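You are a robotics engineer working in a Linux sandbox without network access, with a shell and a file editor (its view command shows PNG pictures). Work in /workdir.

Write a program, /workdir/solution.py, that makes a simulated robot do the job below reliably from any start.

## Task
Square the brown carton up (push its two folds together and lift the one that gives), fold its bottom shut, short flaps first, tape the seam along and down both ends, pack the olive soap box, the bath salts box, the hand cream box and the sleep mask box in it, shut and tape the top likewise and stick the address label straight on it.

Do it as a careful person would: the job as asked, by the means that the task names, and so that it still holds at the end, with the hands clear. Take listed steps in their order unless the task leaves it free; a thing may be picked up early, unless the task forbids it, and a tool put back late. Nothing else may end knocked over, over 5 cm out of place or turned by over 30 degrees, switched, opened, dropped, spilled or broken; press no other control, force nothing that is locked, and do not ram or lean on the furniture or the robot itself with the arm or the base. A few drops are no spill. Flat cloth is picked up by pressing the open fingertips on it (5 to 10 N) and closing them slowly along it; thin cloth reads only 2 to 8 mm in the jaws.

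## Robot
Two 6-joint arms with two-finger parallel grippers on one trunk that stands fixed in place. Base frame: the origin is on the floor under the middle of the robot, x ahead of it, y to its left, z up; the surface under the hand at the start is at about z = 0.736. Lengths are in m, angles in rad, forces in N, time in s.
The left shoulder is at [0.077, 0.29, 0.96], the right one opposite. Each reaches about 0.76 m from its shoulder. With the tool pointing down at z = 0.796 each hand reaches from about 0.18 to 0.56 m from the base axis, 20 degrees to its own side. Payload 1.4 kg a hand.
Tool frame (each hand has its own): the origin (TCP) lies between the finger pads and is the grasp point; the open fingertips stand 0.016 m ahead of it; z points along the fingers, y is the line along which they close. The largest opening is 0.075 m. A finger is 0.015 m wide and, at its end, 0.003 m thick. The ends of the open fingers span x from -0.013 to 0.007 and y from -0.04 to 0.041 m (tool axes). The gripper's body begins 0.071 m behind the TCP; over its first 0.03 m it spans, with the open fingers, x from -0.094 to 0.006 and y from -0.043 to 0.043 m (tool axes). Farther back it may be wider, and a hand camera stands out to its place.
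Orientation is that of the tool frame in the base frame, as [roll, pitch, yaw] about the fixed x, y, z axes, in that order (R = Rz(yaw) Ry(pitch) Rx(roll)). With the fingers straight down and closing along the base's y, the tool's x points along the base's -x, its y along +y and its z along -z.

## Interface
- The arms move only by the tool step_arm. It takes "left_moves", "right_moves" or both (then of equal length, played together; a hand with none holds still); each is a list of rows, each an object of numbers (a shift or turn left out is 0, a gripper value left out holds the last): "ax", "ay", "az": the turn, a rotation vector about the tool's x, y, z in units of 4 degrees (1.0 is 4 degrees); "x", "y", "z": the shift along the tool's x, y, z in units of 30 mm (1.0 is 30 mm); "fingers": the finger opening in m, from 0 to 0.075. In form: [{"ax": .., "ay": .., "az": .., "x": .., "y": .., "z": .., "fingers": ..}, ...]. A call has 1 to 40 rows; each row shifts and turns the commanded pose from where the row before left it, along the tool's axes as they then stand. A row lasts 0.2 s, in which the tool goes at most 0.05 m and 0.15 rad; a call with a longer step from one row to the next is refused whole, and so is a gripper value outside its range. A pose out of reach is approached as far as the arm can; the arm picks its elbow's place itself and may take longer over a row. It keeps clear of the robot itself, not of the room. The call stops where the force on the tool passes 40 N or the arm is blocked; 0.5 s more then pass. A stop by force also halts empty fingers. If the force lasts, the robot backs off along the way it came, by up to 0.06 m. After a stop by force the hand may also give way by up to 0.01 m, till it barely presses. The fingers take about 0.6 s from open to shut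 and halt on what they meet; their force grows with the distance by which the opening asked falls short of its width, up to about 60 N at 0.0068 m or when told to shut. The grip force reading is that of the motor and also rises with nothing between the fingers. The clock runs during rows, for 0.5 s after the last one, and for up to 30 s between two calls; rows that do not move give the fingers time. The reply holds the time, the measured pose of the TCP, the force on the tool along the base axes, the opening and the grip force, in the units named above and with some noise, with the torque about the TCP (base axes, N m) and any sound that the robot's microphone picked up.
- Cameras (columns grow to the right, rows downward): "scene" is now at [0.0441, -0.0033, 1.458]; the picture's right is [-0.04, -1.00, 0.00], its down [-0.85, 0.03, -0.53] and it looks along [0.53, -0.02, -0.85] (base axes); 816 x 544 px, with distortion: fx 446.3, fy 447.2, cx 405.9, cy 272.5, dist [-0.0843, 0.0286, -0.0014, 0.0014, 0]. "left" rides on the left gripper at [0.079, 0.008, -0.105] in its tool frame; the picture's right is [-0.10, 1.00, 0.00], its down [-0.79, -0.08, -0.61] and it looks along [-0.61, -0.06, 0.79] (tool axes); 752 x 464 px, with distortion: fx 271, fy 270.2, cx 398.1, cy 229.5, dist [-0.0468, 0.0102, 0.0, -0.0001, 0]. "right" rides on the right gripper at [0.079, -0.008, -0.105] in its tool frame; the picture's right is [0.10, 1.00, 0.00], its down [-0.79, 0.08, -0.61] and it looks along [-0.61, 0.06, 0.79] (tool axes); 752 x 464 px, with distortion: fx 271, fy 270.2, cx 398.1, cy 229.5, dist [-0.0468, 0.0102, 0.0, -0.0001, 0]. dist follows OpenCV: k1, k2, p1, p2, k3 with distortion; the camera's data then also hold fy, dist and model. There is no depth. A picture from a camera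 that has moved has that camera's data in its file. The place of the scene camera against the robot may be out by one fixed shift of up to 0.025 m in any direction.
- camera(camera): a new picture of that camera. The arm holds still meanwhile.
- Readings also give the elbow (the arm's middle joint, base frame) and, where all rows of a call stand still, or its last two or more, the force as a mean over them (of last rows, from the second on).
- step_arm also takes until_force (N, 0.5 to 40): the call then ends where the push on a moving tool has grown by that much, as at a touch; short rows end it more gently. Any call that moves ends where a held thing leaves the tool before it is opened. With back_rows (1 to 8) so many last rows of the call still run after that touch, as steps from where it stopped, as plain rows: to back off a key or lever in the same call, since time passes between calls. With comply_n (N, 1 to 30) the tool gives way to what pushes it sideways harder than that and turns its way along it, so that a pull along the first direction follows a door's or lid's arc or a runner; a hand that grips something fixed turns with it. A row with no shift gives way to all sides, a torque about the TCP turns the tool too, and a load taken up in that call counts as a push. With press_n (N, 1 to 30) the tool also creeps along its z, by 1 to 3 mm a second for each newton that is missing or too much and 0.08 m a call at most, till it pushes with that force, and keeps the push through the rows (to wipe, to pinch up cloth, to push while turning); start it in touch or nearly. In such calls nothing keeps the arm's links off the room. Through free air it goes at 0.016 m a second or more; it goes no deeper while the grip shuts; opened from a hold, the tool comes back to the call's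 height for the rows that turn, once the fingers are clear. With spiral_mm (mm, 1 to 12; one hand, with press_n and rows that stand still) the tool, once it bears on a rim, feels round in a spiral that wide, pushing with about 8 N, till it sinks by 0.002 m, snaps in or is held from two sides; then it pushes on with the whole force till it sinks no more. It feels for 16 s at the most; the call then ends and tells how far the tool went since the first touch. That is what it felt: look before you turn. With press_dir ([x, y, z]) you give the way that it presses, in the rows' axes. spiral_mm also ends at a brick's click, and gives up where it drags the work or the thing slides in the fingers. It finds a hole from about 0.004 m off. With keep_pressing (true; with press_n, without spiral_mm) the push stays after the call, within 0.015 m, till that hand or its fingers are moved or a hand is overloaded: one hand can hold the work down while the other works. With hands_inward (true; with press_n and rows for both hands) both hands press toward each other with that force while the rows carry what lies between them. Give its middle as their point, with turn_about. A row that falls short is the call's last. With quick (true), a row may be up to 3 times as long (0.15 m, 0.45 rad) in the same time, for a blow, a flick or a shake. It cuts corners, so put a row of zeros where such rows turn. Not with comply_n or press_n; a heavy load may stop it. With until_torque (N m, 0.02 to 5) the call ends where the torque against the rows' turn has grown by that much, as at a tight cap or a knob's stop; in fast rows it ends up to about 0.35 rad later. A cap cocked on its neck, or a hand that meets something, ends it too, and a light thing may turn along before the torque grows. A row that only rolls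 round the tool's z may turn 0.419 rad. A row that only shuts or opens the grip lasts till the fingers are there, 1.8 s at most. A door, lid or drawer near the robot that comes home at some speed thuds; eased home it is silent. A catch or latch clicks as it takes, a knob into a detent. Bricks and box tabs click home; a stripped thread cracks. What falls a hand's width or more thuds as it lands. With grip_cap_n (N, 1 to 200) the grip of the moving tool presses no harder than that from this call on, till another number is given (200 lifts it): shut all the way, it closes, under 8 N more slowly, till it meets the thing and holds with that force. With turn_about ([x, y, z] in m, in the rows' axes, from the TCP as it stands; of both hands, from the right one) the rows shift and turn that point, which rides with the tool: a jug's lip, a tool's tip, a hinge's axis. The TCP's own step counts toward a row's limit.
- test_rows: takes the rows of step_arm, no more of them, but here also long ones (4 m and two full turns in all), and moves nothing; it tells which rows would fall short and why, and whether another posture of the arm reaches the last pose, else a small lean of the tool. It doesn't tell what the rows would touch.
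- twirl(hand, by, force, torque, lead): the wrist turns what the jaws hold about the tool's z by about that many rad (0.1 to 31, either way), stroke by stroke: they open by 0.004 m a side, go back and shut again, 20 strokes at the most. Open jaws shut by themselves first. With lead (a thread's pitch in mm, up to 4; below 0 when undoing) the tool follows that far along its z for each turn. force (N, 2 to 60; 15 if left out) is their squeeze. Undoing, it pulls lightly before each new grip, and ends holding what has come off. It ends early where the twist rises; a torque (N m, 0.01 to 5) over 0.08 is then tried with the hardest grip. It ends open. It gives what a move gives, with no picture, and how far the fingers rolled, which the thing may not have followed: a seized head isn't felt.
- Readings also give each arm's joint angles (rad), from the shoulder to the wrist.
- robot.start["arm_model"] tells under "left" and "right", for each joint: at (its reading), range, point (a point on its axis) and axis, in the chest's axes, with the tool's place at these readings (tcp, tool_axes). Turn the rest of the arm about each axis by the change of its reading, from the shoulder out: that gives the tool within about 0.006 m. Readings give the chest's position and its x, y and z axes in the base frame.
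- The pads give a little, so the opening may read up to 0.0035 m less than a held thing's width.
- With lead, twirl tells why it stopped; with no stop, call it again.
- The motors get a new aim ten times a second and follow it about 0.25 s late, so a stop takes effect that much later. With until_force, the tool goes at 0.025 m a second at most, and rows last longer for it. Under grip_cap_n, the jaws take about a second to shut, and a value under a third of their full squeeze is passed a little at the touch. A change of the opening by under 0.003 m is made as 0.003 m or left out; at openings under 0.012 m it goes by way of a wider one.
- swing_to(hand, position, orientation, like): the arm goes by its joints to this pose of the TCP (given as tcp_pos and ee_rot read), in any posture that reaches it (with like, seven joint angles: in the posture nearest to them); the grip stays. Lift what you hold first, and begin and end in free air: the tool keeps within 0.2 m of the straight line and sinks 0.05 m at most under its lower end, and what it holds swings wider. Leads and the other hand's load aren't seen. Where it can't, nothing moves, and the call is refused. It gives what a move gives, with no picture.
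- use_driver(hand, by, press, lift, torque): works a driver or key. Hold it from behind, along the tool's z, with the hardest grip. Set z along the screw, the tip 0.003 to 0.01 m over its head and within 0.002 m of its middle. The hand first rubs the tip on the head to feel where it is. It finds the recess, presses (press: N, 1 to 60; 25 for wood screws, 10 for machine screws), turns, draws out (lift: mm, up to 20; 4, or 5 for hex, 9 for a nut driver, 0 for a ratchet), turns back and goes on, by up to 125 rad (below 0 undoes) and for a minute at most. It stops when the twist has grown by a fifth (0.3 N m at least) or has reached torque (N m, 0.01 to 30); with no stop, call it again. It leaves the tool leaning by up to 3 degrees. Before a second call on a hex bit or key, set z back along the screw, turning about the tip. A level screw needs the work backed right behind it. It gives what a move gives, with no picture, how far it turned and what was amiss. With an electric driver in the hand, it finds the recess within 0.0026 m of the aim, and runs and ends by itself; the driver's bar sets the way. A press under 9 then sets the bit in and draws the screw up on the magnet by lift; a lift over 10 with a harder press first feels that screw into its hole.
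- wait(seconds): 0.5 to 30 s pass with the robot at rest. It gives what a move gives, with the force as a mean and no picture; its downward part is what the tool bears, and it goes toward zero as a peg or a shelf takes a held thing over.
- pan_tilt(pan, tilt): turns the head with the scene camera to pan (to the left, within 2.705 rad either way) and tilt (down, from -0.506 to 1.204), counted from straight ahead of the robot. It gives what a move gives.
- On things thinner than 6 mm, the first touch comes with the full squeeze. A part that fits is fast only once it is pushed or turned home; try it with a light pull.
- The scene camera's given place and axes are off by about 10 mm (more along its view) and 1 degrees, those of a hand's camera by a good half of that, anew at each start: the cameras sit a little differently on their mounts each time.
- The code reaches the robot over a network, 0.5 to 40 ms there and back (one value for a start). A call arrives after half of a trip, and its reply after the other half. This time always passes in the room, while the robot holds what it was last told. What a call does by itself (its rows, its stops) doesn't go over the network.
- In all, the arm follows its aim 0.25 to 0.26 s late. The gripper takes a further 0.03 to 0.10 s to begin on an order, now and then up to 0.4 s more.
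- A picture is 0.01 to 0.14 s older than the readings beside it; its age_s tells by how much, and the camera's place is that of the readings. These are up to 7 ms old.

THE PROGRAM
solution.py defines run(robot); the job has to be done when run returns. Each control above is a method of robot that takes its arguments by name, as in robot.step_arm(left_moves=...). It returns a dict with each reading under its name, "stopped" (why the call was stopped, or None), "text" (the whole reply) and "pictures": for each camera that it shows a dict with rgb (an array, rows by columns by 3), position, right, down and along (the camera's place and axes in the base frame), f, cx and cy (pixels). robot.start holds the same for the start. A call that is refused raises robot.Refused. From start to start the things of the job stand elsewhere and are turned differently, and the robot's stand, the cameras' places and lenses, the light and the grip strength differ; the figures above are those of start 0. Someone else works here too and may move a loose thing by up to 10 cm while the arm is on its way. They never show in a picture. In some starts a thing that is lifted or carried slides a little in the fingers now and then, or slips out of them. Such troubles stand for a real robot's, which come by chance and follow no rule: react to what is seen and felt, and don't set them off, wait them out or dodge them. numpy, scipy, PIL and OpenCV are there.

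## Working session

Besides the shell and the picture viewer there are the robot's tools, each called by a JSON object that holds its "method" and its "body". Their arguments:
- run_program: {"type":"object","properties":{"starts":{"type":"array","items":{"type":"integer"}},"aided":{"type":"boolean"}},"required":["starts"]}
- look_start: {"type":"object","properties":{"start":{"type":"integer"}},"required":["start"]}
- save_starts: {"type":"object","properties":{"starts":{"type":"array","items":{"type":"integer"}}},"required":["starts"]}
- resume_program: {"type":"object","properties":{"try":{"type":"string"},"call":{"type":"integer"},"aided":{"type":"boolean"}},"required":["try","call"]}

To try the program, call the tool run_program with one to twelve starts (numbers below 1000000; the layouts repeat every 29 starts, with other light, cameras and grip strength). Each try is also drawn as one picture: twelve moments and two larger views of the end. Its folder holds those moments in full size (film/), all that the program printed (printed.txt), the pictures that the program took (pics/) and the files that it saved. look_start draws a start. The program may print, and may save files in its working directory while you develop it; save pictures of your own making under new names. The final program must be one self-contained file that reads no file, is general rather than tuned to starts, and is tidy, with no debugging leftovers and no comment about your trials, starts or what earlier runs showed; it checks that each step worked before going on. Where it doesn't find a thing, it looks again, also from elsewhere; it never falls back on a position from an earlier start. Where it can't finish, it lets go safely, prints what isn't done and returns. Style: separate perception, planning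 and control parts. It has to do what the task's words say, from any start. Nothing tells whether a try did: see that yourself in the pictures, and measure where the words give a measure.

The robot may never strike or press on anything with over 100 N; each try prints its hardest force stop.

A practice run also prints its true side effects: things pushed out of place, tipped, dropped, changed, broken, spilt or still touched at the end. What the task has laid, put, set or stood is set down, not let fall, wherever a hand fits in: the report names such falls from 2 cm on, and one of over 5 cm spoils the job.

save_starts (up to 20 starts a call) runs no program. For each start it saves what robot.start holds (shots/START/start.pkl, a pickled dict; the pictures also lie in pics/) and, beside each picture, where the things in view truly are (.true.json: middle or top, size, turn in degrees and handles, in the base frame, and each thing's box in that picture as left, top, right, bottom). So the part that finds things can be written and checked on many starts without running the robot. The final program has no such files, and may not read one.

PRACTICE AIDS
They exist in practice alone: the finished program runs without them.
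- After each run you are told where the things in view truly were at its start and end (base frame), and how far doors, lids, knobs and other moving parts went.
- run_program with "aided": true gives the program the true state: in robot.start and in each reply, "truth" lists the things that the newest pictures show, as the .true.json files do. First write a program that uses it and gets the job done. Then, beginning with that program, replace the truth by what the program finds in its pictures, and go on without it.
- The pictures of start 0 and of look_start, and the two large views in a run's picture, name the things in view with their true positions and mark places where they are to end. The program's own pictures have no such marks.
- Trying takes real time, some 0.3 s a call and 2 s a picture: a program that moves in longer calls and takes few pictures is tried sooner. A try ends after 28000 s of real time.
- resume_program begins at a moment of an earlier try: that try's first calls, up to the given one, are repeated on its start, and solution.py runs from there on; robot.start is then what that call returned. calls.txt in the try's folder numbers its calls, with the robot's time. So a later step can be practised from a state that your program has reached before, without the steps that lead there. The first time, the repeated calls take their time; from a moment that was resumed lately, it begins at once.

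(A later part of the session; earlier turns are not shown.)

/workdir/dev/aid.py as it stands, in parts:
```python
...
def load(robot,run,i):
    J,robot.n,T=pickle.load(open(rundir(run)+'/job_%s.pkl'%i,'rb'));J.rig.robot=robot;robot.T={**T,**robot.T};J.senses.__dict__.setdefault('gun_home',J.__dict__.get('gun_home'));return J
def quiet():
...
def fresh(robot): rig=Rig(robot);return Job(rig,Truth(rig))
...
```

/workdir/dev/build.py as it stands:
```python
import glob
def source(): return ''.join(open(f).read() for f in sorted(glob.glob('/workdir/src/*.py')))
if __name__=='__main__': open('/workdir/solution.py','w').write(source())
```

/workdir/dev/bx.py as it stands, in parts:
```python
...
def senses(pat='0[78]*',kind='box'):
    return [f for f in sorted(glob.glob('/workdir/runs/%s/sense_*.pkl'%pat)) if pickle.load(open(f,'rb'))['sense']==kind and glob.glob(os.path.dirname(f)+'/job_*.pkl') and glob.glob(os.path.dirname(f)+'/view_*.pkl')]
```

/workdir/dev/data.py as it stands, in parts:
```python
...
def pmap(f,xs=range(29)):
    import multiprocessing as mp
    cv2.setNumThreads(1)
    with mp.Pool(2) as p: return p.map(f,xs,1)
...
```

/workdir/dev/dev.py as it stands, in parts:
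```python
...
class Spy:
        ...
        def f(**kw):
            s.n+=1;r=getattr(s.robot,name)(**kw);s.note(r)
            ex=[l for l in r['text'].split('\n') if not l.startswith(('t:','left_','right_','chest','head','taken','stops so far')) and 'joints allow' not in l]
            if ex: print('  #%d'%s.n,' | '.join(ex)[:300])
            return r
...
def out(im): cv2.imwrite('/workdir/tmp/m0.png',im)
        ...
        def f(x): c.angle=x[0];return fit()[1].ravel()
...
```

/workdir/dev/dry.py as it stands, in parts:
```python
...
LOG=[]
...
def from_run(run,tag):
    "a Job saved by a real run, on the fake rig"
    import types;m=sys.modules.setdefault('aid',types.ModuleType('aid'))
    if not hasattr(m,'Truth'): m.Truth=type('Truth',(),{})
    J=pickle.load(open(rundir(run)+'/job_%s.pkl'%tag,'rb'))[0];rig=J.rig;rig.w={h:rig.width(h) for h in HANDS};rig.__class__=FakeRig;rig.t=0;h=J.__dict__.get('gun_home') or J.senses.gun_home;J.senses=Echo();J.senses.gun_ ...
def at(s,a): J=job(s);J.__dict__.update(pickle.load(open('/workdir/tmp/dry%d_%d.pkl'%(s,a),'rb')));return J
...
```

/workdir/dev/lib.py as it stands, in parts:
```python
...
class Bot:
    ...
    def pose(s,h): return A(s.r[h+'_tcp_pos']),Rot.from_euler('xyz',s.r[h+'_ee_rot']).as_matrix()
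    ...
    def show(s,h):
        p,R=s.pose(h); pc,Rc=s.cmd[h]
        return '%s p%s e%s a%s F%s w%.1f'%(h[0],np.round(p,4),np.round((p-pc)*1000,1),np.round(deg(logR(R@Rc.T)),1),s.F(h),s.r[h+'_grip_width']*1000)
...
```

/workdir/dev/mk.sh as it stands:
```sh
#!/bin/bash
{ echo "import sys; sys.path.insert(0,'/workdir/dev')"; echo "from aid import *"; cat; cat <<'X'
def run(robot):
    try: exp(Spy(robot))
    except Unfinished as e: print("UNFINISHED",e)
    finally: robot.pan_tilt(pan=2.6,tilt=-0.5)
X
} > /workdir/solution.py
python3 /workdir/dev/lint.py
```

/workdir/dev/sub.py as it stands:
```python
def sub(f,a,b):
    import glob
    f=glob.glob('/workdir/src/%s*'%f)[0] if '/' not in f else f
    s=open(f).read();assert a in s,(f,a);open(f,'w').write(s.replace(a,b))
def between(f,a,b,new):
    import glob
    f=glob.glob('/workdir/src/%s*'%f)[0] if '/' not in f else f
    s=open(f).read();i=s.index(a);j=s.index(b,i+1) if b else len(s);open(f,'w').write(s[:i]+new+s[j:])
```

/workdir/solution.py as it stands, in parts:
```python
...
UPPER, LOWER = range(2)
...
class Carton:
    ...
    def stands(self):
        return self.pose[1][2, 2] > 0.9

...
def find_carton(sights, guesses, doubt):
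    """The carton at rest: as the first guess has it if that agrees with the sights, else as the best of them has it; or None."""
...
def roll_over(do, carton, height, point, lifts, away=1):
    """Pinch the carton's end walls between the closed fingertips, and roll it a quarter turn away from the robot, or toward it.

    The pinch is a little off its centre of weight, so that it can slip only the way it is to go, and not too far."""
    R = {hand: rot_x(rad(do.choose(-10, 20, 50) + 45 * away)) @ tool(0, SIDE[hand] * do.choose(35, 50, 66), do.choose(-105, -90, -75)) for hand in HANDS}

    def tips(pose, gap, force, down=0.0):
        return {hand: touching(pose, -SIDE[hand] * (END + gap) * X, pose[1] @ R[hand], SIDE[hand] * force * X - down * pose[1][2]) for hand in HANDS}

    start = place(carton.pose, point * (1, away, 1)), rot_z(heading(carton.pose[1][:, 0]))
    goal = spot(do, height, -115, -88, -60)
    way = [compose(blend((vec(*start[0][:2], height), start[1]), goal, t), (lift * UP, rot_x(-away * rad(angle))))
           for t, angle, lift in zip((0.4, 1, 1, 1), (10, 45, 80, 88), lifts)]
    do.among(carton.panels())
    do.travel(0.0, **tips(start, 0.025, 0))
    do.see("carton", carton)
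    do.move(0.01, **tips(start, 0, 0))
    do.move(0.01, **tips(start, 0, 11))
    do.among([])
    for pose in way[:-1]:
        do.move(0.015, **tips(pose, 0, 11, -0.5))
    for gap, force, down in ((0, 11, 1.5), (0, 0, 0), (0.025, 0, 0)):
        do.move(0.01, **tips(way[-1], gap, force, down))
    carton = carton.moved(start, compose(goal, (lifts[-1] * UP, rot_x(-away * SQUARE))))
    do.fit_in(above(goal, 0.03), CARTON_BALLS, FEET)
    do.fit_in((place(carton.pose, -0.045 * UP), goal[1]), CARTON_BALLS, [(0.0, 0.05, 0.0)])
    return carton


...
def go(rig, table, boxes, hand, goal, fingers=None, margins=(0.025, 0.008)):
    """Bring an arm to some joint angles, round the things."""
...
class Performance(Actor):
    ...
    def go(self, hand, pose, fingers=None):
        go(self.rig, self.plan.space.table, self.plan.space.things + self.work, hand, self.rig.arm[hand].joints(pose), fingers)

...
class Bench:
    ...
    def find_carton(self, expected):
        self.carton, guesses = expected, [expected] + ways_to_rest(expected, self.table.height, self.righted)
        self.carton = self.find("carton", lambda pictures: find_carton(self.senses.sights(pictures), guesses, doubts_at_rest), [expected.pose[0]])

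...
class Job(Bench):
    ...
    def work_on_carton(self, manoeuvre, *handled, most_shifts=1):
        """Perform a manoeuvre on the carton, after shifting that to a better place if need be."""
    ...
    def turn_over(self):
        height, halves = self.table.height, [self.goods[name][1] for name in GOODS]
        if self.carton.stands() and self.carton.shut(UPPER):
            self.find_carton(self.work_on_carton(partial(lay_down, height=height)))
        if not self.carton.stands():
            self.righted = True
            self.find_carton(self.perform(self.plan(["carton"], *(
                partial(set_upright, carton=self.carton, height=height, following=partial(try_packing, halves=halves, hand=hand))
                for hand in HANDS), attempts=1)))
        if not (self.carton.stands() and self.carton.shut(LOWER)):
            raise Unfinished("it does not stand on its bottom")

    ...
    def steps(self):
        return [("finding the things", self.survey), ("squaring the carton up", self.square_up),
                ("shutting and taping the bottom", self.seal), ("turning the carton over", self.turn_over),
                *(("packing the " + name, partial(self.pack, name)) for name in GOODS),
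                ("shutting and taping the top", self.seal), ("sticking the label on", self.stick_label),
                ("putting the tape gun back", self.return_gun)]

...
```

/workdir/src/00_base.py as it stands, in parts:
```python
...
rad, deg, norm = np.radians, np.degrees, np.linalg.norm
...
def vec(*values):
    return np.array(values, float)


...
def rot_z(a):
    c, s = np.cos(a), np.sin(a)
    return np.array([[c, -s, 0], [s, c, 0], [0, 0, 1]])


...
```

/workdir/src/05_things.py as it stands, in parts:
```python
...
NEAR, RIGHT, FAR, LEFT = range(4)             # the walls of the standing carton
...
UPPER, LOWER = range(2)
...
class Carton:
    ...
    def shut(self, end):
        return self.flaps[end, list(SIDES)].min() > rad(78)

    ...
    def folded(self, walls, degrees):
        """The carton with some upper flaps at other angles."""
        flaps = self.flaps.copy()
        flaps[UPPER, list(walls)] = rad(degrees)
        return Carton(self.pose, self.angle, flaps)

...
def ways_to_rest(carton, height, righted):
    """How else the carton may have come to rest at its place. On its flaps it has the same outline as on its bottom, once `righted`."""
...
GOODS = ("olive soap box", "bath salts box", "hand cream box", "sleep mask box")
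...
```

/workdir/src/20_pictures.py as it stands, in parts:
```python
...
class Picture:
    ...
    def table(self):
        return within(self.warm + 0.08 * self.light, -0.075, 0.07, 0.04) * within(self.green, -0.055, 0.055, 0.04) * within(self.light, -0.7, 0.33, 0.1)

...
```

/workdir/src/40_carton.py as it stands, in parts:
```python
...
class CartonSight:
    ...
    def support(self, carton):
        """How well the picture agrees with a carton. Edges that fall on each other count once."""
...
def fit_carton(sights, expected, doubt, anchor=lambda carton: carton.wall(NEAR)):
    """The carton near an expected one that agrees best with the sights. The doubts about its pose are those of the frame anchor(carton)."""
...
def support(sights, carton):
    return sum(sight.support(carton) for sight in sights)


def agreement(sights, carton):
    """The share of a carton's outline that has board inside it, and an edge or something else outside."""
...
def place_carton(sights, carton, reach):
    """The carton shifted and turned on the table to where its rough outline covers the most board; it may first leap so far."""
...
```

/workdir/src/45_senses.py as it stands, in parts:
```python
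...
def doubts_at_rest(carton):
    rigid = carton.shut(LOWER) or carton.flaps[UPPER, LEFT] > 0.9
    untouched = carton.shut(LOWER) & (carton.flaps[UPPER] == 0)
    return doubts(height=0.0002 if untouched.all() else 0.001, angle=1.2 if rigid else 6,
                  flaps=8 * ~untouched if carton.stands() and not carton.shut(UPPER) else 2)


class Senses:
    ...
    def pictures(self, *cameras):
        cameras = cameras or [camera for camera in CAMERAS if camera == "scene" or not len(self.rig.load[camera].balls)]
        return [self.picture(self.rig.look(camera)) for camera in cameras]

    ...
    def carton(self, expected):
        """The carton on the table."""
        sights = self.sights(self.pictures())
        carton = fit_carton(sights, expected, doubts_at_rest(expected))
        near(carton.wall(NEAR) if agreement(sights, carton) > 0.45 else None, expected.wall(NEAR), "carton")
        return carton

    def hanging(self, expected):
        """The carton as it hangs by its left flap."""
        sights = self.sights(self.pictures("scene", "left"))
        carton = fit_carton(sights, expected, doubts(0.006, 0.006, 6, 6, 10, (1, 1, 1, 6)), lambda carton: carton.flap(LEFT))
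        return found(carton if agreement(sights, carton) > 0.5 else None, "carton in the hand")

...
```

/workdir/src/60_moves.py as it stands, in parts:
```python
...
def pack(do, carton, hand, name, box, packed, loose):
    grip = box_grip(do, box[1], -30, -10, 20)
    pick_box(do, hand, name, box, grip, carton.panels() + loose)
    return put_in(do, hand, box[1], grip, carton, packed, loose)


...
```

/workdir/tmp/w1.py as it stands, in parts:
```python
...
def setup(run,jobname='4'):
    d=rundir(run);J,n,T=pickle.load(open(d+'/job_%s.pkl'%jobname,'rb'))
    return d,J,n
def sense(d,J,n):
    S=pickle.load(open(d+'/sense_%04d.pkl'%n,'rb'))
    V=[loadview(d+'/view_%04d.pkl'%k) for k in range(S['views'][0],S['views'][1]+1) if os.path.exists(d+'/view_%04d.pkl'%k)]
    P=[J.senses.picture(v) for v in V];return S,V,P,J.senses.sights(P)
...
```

```bash
cd /workdir; cat dev/dry.py | cut -c1-220; sed -n 685,735p src/60_moves.py; sed -n 255,306p src/80_job.py; sed -n 40,96p src/05_things.py
```

```text
"kinematic dry run of the whole job: dry.py starts [first last]"
from feas import *
class FakeRig(Rig):
    def joints(s,h): return s.arm[h].joints(s.aim[h])
    def width(s,h): return s.w[h]
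    def settle(s,*a,**k): s.t+=.7*bool(a)
    def steer(s,h): pass
    def follow(s,paths,fingers=None,hold=0,**k):
        s.t+=.5+.2*(hold+max(map(len,paths.values())))
        for h,p in paths.items(): s.aim[h]=p[-1]
        s.w.update(fingers or {})
class Echo:
    gun_home=None
    def gun(s,e): s.gun_home=s.gun_home or e;return e
    def __getattr__(s,n): return lambda e=None,*a:e
def take(s,hand,thickness,load=Load(),most=200): s.rig.w[hand]=max(thickness,.0004);s.rig.load[hand]=load._replace(source=s.rig.load[hand].source or s.rig.aim[hand][:2])
Performance.take=take
def find(J,name,finder,*places):
    J.rest();return {'carton':J.carton,'tape gun':J.gun,'label':J.label}.get(name) or J.goods.get(name) or finder.keywords['guess']
Bench.find=find;sol.tape_shares=lambda *a:[1]
LOG=[]
_perf=Job.perform;DONE=[];T0=[0]
def perform(s,p):
    if p.ease()<.001 or VERB: LOG.append('%s%s %s [%.0fs]'%(p.manoeuvre.func.__name__,brief(result(p)),worst(p),time.process_time()-T0[0]))
    DONE.append(p.manoeuvre.func.__name__)
    try: return _perf(s,p)
    finally: T0[0]=time.process_time()
Job.perform=perform;Performance.let_go=lambda s:0
VERB='-v' in sys.argv
def job(s):
    rig,f,B,g,l,tb=W(s);rig.__class__=FakeRig;rig.t=0;rig.w=dict.fromkeys(HANDS,OPEN)
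    J=Job(rig,Echo());J.table,J.carton,J.goods,J.gun,J.senses.gun_home,J.label=tb,lying(f,rad(2)),B,g,g,l;return J
def from_run(run,tag):
    "a Job saved by a real run, on the fake rig"
    import types;m=sys.modules.setdefault('aid',types.ModuleType('aid'))
    if not hasattr(m,'Truth'): m.Truth=type('Truth',(),{})
    J=pickle.load(open(rundir(run)+'/job_%s.pkl'%tag,'rb'))[0];rig=J.rig;rig.w={h:rig.width(h) for h in HANDS};rig.__class__=FakeRig;rig.t=0;h=J.__dict__.get('gun_home') or J.senses.gun_home;J.senses=Echo();J.senses.gun_
def at(s,a): J=job(s);J.__dict__.update(pickle.load(open('/workdir/tmp/dry%d_%d.pkl'%(s,a),'rb')));return J
def one(s):
    LOG.clear();DONE.clear();t=time.process_time();J=job(s);J.rest();end='ok'
    a,b=[int(x) for x in sys.argv[2:4]] if len(sys.argv)>3 else (1,99)
    if a>1: J.__dict__.update(pickle.load(open('/workdir/tmp/dry%d_%d.pkl'%(s,a),'rb')))
    try:
        for i,(n,f) in list(enumerate(J.steps()))[a:b+1]:
            f();pickle.dump({k:v for k,v in J.__dict__.items() if k!='senses'},open('/workdir/tmp/dry%d_%d.pkl'%(s,i+1),'wb'))
    except Unfinished as e: end='FAIL %d %s: %s'%(i,n,e)
    print('%d %s sim %.0f cpu %.0f %s'%(s,end,J.rig.t,time.process_time()-t,' '.join('%s*%d'%(k,DONE.count(k)) for k in('move_gun','shift_flat','shift_open','shift_shut','move_box') if k in DONE))+''.join('\n    '+l for 
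if __name__=='__main__': pmap(one,eval(sys.argv[1]))

    do.among(around)
    do.travel(**{hand: way_to(box[0])[0]})
    way = way_to(look() if look else box[0])
    try:
        do.move(0.015, settle=[hand], within=0.018, **{hand: way[:3]})
        do.move(0.01, within=0.05, **{hand: way[3:]})
        do.seat(hand)
        do.move(0.01, **{hand: pushing(way[-1], -1.5 * UP)})
        do.release(hand, 0.009)
    finally:
        do.withdraw(hand, way[-2::-1])
        do.among(around)


def put_in(do, hand, half, grip, carton, packed, loose=()):
    """Set a box down in the next quarter of the carton; it and those packed before are given in the carton's frame.

    The far row goes close to its wall, and gives way up to that when the fingers bring the near row."""
    end = -np.sign(packed[-1][0][0][0]) if len(packed) % 2 else SIDE[hand]
    x = half[0] + do.choose(0.003, 0.008, 0.015)
    y = SHORT / 2 - half[1] - do.choose(0.007, 0.009, 0.012) if len(packed) < 2 else do.choose(-0.04, -0.025, -0.005)
    box = (vec(end * x, y, half[2] - SHORT_HINGE + BOARD / 2), rot_z(np.pi * (end > 0))), half
    do.mind(1.0, *(box_gaps(stacked([other]), corners((box[0], half + 0.002 * Y))).min() for other in packed))

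    def look():
        """From here on the hand keeps within the walls, which the fingers may brush, and within the flaps."""
        seen = do.see("carton", carton)
        do.among([(compose(pose, (-(0.03 + BOARD * (index < 4)) * Y, np.eye(3))), size + 0.03 * Y) for index, (pose, size) in enumerate(seen.panels()[:8])]
                 + within_frame(seen.pose, [(shifted(pose, 0.008 * Y * (pose[0][1] > 0)), size) for pose, size in packed]))
        return compose(seen.pose, box[0])

    put_box(do, hand, within_frame(carton.pose, [box])[0], grip, 0.19, carton.panels() + list(loose), look)
    return box


def try_packing(do, carton, halves, hand, packed=()):
    """A rehearsal of packing boxes of these half sizes. The right hand needs room beside the carton, where it is handed them."""
    do.mind(-0.1 * (carton.pose[0][1] + 0.16) if hand == "right" else 1.0)
    for half in halves:
        do.take(hand, 2 * half[1])
        packed = [*packed, put_in(do, hand, half, box_grip(do, half, -30, -10, 20), carton, packed)]


def pack(do, carton, hand, name, box, packed, loose):
    grip = box_grip(do, box[1], -30, -10, 20)
    pick_box(do, hand, name, box, grip, carton.panels() + loose)
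    return put_in(do, hand, box[1], grip, carton, packed, loose)


def move_box(do, hand, name, box, goal, around):
    def lay_box_aside(self, name, harmless):
        """Lay one of the goods out of the way, where it can easily be taken."""
        space, around = self.space("carton", *self.goods), self.carton.panels() + self.neighbours(name)
        self.lay_box(name, (0.36, 0.25), lambda box: any(
            Plan(space, lambda do: pick_box(do, hand, name, box, box_grip(do, box[1], -30, -10, 20), around)).ease() > 0
            for hand in self.hands_for(box[0][0])) and harmless([box]))

    def hands_for(self, point):
        """The hands that reach a point on the table with ease, or else the nearer one."""
        distances = {hand: norm((point - self.rig.arm[hand].shoulder)[:2]) for hand in HANDS}
        return [hand for hand in HANDS if distances[hand] < max(0.52, min(distances.values()) + 0.03)]

    # ---- The steps

    def square_up(self):
        if not self.carton.stands() and self.carton.angle < rad(17):
            *depths, forces = SQUEEZES[self.attempt % len(SQUEEZES)]
            self.find_carton(self.work_on_carton(partial(open_up, depths=dict(zip(HANDS, depths)), forces=forces)))
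            if self.carton.angle < rad(17):
                raise Unfinished("it has stayed flat")
        if not self.carton.stands():
            self.find_carton(self.work_on_carton(stand_up))
        if not self.carton.stands():
            raise Unfinished("it does not stand")

    def fold(self):
        """Fold the upper flaps so far that they can be pressed shut."""
        def folded(walls, degrees):
            return self.carton.flaps[UPPER, list(walls)].min() > rad(degrees) and abs(self.carton.angle - SQUARE) < rad(8)

        tallest = max((2 * half[2] for _, half in self.packed.values()), default=0.0)
        deepest = min(90 + deg(np.arcsin(min((2 * SHORT_HINGE - BOARD - tallest) / FLAP, 1.0))), DEEPEST)
        for manoeuvre, walls, degrees in ((partial(tuck, deepest=deepest), [LEFT], 50), (partial(fold, deepest=deepest), range(4), 26), (crease, SIDES, 38)):
            if not folded(walls, degrees + 5 * (manoeuvre is crease and self.attempt > 0)):
                self.find_carton(self.work_on_carton(manoeuvre))
            if not folded(walls, degrees):
                raise Unfinished("the flaps have sprung back")

    def taped(self):
        shares = tape_shares(self.senses.pictures(), self.carton) if self.carton.shut(UPPER) else []
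        return min((share - least for share, least in zip(shares, (0.45, 0.7, 0.7)) if share is not None), default=-1.0) >= 0

    def seal(self):
        if self.taped():
            return
        if self.ease_of_taking(self.gun) < TIGHT / 2:
            self.lay_gun_ready()
        self.fold()
        self.find_carton(self.work_on_carton(partial(tape, gun=self.gun), "gun"))
        if not self.taped():
            raise Unfinished("the tape does not hold all the way")

        angle = self.flaps[end, wall] if angle is None else angle
        R = rot_y(np.pi * end)
        return compose(self.wall(wall), ((LONG_HINGE, SHORT_HINGE)[wall % 2] * R[:, 2], R @ rot_x(-angle)))

    def panels(self, but=()):
        """The walls, the upper flaps and the lower flaps, as boxes: pose and half sizes. `but` leaves out upper flaps."""
        if not self._panels:
            halves = [vec((LONG, SHORT)[wall % 2] / 2, BOARD / 2, (LONG_HINGE, SHORT_HINGE)[wall % 2]) for wall in range(4)]
            self._panels = [(self.wall(wall), halves[wall]) for wall in range(4)] + [
                (backed(self.flap(wall, end), -FLAP / 2), vec(halves[wall][0] - INSET, BOARD / 2, FLAP / 2))
                for end in (UPPER, LOWER) for wall in range(4)]
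        return [panel for index, panel in enumerate(self._panels) if index - 4 not in but]

    def bounds(self):
        """The box round it all."""
        points = local(self.pose, np.vstack([corners(panel) for panel in self.panels()]))
        return (place(self.pose, (points.max(0) + points.min(0)) / 2), self.pose[1]), np.ptp(points, axis=0) / 2

    def footing(self, height):
        """The level pose under its middle."""
        return vec(*self.pose[0][:2], height), rot_z(heading(self.pose[1][:, 0]))

    def stands(self):
        return self.pose[1][2, 2] > 0.9

    def shut(self, end):
        return self.flaps[end, list(SIDES)].min() > rad(78)

    def at(self, pose):
        return Carton(pose, self.angle, self.flaps)

    def moved(self, source, target):
        """The carton moved so that a frame that is fixed to it comes from one pose to another."""
        return self.at(compose(target, compose(invert(source), self.pose)))

    def folded(self, walls, degrees):
        """The carton with some upper flaps at other angles."""
        flaps = self.flaps.copy()
        flaps[UPPER, list(walls)] = rad(degrees)
        return Carton(self.pose, self.angle, flaps)

    def inverted(self):
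        """The same carton, described with its other end as the upper one."""
        return Carton((self.pose[0], self.pose[1] @ rot_x(np.pi)), np.pi - self.angle, self.flaps[::-1, [FAR, RIGHT, NEAR, LEFT]])


def lying(flat, angle):
    """The carton opened by an angle from flat, still on the same long wall."""
    return Carton(compose(flat, (vec(np.cos(angle) - 1, 0.0, np.sin(angle)) * SHORT / 2 + BOARD * UP, rot_x(SQUARE))), angle)


def flat_of(carton):
    """The pose that the lying carton has when it is flat."""
    R = rot_z(heading(carton.pose[1][:, 0]))
    return carton.wall(NEAR)[0] + R @ (SHORT / 2, 0.0, -BOARD / 2), R
```

```bash
cd /workdir; cat > tmp/w3.py <<'E'
import sys;sys.path.insert(0,'/workdir/dev')
from dry import *
import dry;dry.VERB=True
def one(case):
    xy,yaw,fl=case
    J=from_run('132_start332','4');c=J.carton;LOG.clear();t=time.process_time()
    c=c.at((vec(*xy,c.pose[0][2]),rot_z(rad(yaw)))).folded([LEFT,RIGHT],fl);J.carton=c;J.hints=();out=[]
    for n in GOODS[:int(sys.argv[1])]:
        for J.attempt in range(1,4):
            try: J.pack(n);out.append('ok');break
            except Unfinished as e: out.append(str(e))
        else: break
    print(case,out,'cpu %.0f'%(time.process_time()-t),''.join('\n    '+l[:150] for l in LOG),flush=True)
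pmap(one,[((.473,-.084),-105,(13,15)),((.473,-.084),-105,(0,0))])
E
timeout 280 python3 tmp/w3.py 2 2>&1 | tail -40
cat > tmp/w4.py <<'E'
import sys;sys.path.insert(0,'/workdir/tmp')
from w1 import *
import aid
def one(a):
    s,k=a
    d,J,n=setup('132_start%d'%s);S,V,P,Si=sense(d,J,k);e=S['got'];o=[]
    for g in ways_to_rest(e,J.table.height,True):
        c=place_carton(Si,g,0);c=fit_carton(Si,c,doubts_at_rest(c));c=fit_carton(Si,c,doubts_at_rest(c));o.append((round(float(c.pose[1][2,1])),round(float(agreement(Si,c)),2),round(support(Si,c))))
    print(s,o,flush=True)
pmap(one,[(332,316),(361,315),(390,307),(419,314),(448,312),(477,315)])
E
timeout 200 python3 tmp/w4.py 2>&1 | tail
```

```text
((0.473, -0.084), -105, (0, 0)) ['ok', 'ok'] cpu 16 
    pack(0.05 0.04 180) 8 pick_box:670 l.J6 [3s]
    shift_open(0.42 -0.27 -80) 10 put_box:694 r.work [7s]
    move_box(0.38 -0.02 -4) 10 pick_box:670 l.things [4s]
    pack(-0.04 0.05 0) 10 put_box:694 r.work [2s]
((0.473, -0.084), -105, (13, 15)) ['ok', 'ok'] cpu 34 
    pack(0.05 0.04 180) 1 put_box:696 l.work, 2 pick_box:665 l.J6 [4s]
    shift_open(0.41 -0.21 -79) 4 put_box:691 r.work [19s]
    move_box(0.39 -0.01 -27) 7 pick_box:670 l.J6 [6s]
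    pack(-0.04 0.04 0) 3 put_box:690 r.work [4s]
361 [(-1, 0.85, 4601), (1, 0.83, 4365), (0, 0.6, 3750)]
332 [(-1, 0.79, 4495), (1, 0.77, 4313), (0, 0.5, 3690)]
419 [(-1, 0.86, 4091), (1, 0.84, 3893), (0, 0.55, 3365)]
390 [(-1, 0.83, 4341), (1, 0.81, 4124), (0, 0.5, 3528)]
477 [(-1, 0.86, 4197), (1, 0.82, 3966), (0, 0.5, 3355)]
448 [(-1, 0.78, 4428), (1, 0.74, 4277), (0, 0.5, 3707)]
```

```bash
cd /workdir; cat > tmp/w4.py <<'E'
import sys;sys.path.insert(0,'/workdir/tmp')
from w1 import *
import aid
def one(a):
    s,k=a
    d,J,n=setup('132_start%d'%s)
    ks=sorted(int(f[-8:-4]) for f in glob.glob(d+'/sense_*.pkl'));finds=[k for k in ks if (lambda S:S['find'] and S['sense']=='carton')(pickle.load(open(d+'/sense_%04d.pkl'%k,'rb')))]
    k=finds[k];S,V,P,Si=sense(d,J,k);e=S['got'];o=[]
    for g in (ways_to_rest(e,J.table.height,False)[-1],ways_to_rest(e,J.table.height,True)[-1]):
        c=place_carton(Si,g,0);c=fit_carton(Si,c,doubts_at_rest(c));c=fit_carton(Si,c,doubts_at_rest(c));o.append(('onflaps' if c.shut(UPPER) else 'upright',round(float(agreement(Si,c)),2),round(support(Si,c))))
    print(s,k,'true onflaps' if e.shut(UPPER) else 'true upright',o,flush=True)
pmap(one,[(s,k) for k in (-3,-1) for s in (332,361,390,419,448,477)])
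E
timeout 200 python3 tmp/w4.py 2>&1 | tail -14; grep -n "righted" src/*.py dev/*.py | cut -c1-200
```

```text
332 293 true onflaps [('onflaps', 0.87, 4240), ('upright', 0.79, 4385)]
361 292 true onflaps [('onflaps', 0.91, 3954), ('upright', 0.81, 4048)]
390 284 true onflaps [('onflaps', 0.92, 3754), ('upright', 0.81, 3913)]
419 292 true onflaps [('onflaps', 0.94, 3989), ('upright', 0.85, 4137)]
448 289 true onflaps [('onflaps', 0.88, 4070), ('upright', 0.78, 4222)]
477 292 true onflaps [('onflaps', 0.92, 4133), ('upright', 0.75, 4284)]
332 336 true upright [('onflaps', 0.64, 3301), ('upright', 0.54, 3901)]
361 335 true upright [('onflaps', 0.7, 3410), ('upright', 0.66, 3949)]
390 327 true upright [('onflaps', 0.76, 3258), ('upright', 0.73, 3795)]
419 334 true upright [('onflaps', 0.82, 4208), ('upright', 0.73, 4826)]
448 332 true upright [('onflaps', 0.6, 3265), ('upright', 0.56, 3822)]
477 334 true upright [('onflaps', 0.73, 3251), ('upright', 0.66, 3802)]
src/05_things.py:97:def ways_to_rest(carton, height, righted):
src/05_things.py:98:    """How else the carton may have come to rest at its place. On its flaps it has the same outline as on its bottom, once `righted`."""
src/05_things.py:104:    return [*(standing.at(compose(spot, ((SHORT / 2 + BOARD) * UP, rot_x(roll)))) for roll in (-SQUARE, SQUARE)[:1 + righted]),
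src/05_things.py:105:            standing.inverted().at(above(spot, TOP)) if righted else standing]
src/80_job.py:16:    righted = False
src/80_job.py:95:        self.carton, guesses = expected, [expected] + ways_to_rest(expected, self.table.height, self.righted)
src/80_job.py:312:            self.righted = True
```

```bash
cd /workdir; cat > tmp/e.py <<'E'
import sys;sys.path.insert(0,'/workdir/dev')
from sub import *
sub('60','(10, 45, 80, 88), lifts)','(10, 45, 67, 71), lifts)')
sub('60','''    The pinch is a little off its centre of weight, so that it can slip only the way it is to go, and not too far."""''',
'''    The pinch is a little off its centre of weight, so that it can slip only the way it is to go. To leave room for that, the hands
    stop short of the quarter turn, and the table does the rest as they set it down."""''')
sub('45','''    def hanging(self''','''    def way_up(self, carton):
        """The carton that seems to stand on its flaps. It stands on its bottom, with the same outline, if the edges of its inside show."""
        sights, upright = self.sights(self.pictures()), ways_to_rest(carton, self.table.height, True)[-1]
        upright = fit_carton(sights, upright, doubts_at_rest(upright))
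        return upright if support(sights, upright) > support(sights, carton) + 350 else carton

    def hanging(self''')
sub('80','''            self.find_carton(self.work_on_carton(partial(lay_down, height=height)))
        if not self.carton.stands():
            self.righted = True
''','''            self.find_carton(self.work_on_carton(partial(lay_down, height=height)))
            if self.carton.stands():
                self.carton = self.senses.way_up(self.carton)
        self.righted = self.carton.shut(LOWER) or not self.carton.stands()
        if not self.carton.stands():
''')
E
python3 tmp/e.py; grep -c "def way_up" src/45_senses.py; python3 dev/build.py; python3 dev/lint.py; cp solution.py keep/solution_133.py; bash dev/mk.sh <<'E'
def exp(robot): quiet();steps(fresh(robot),last=3,attempts=4)
E
sync
```

```text
1
```

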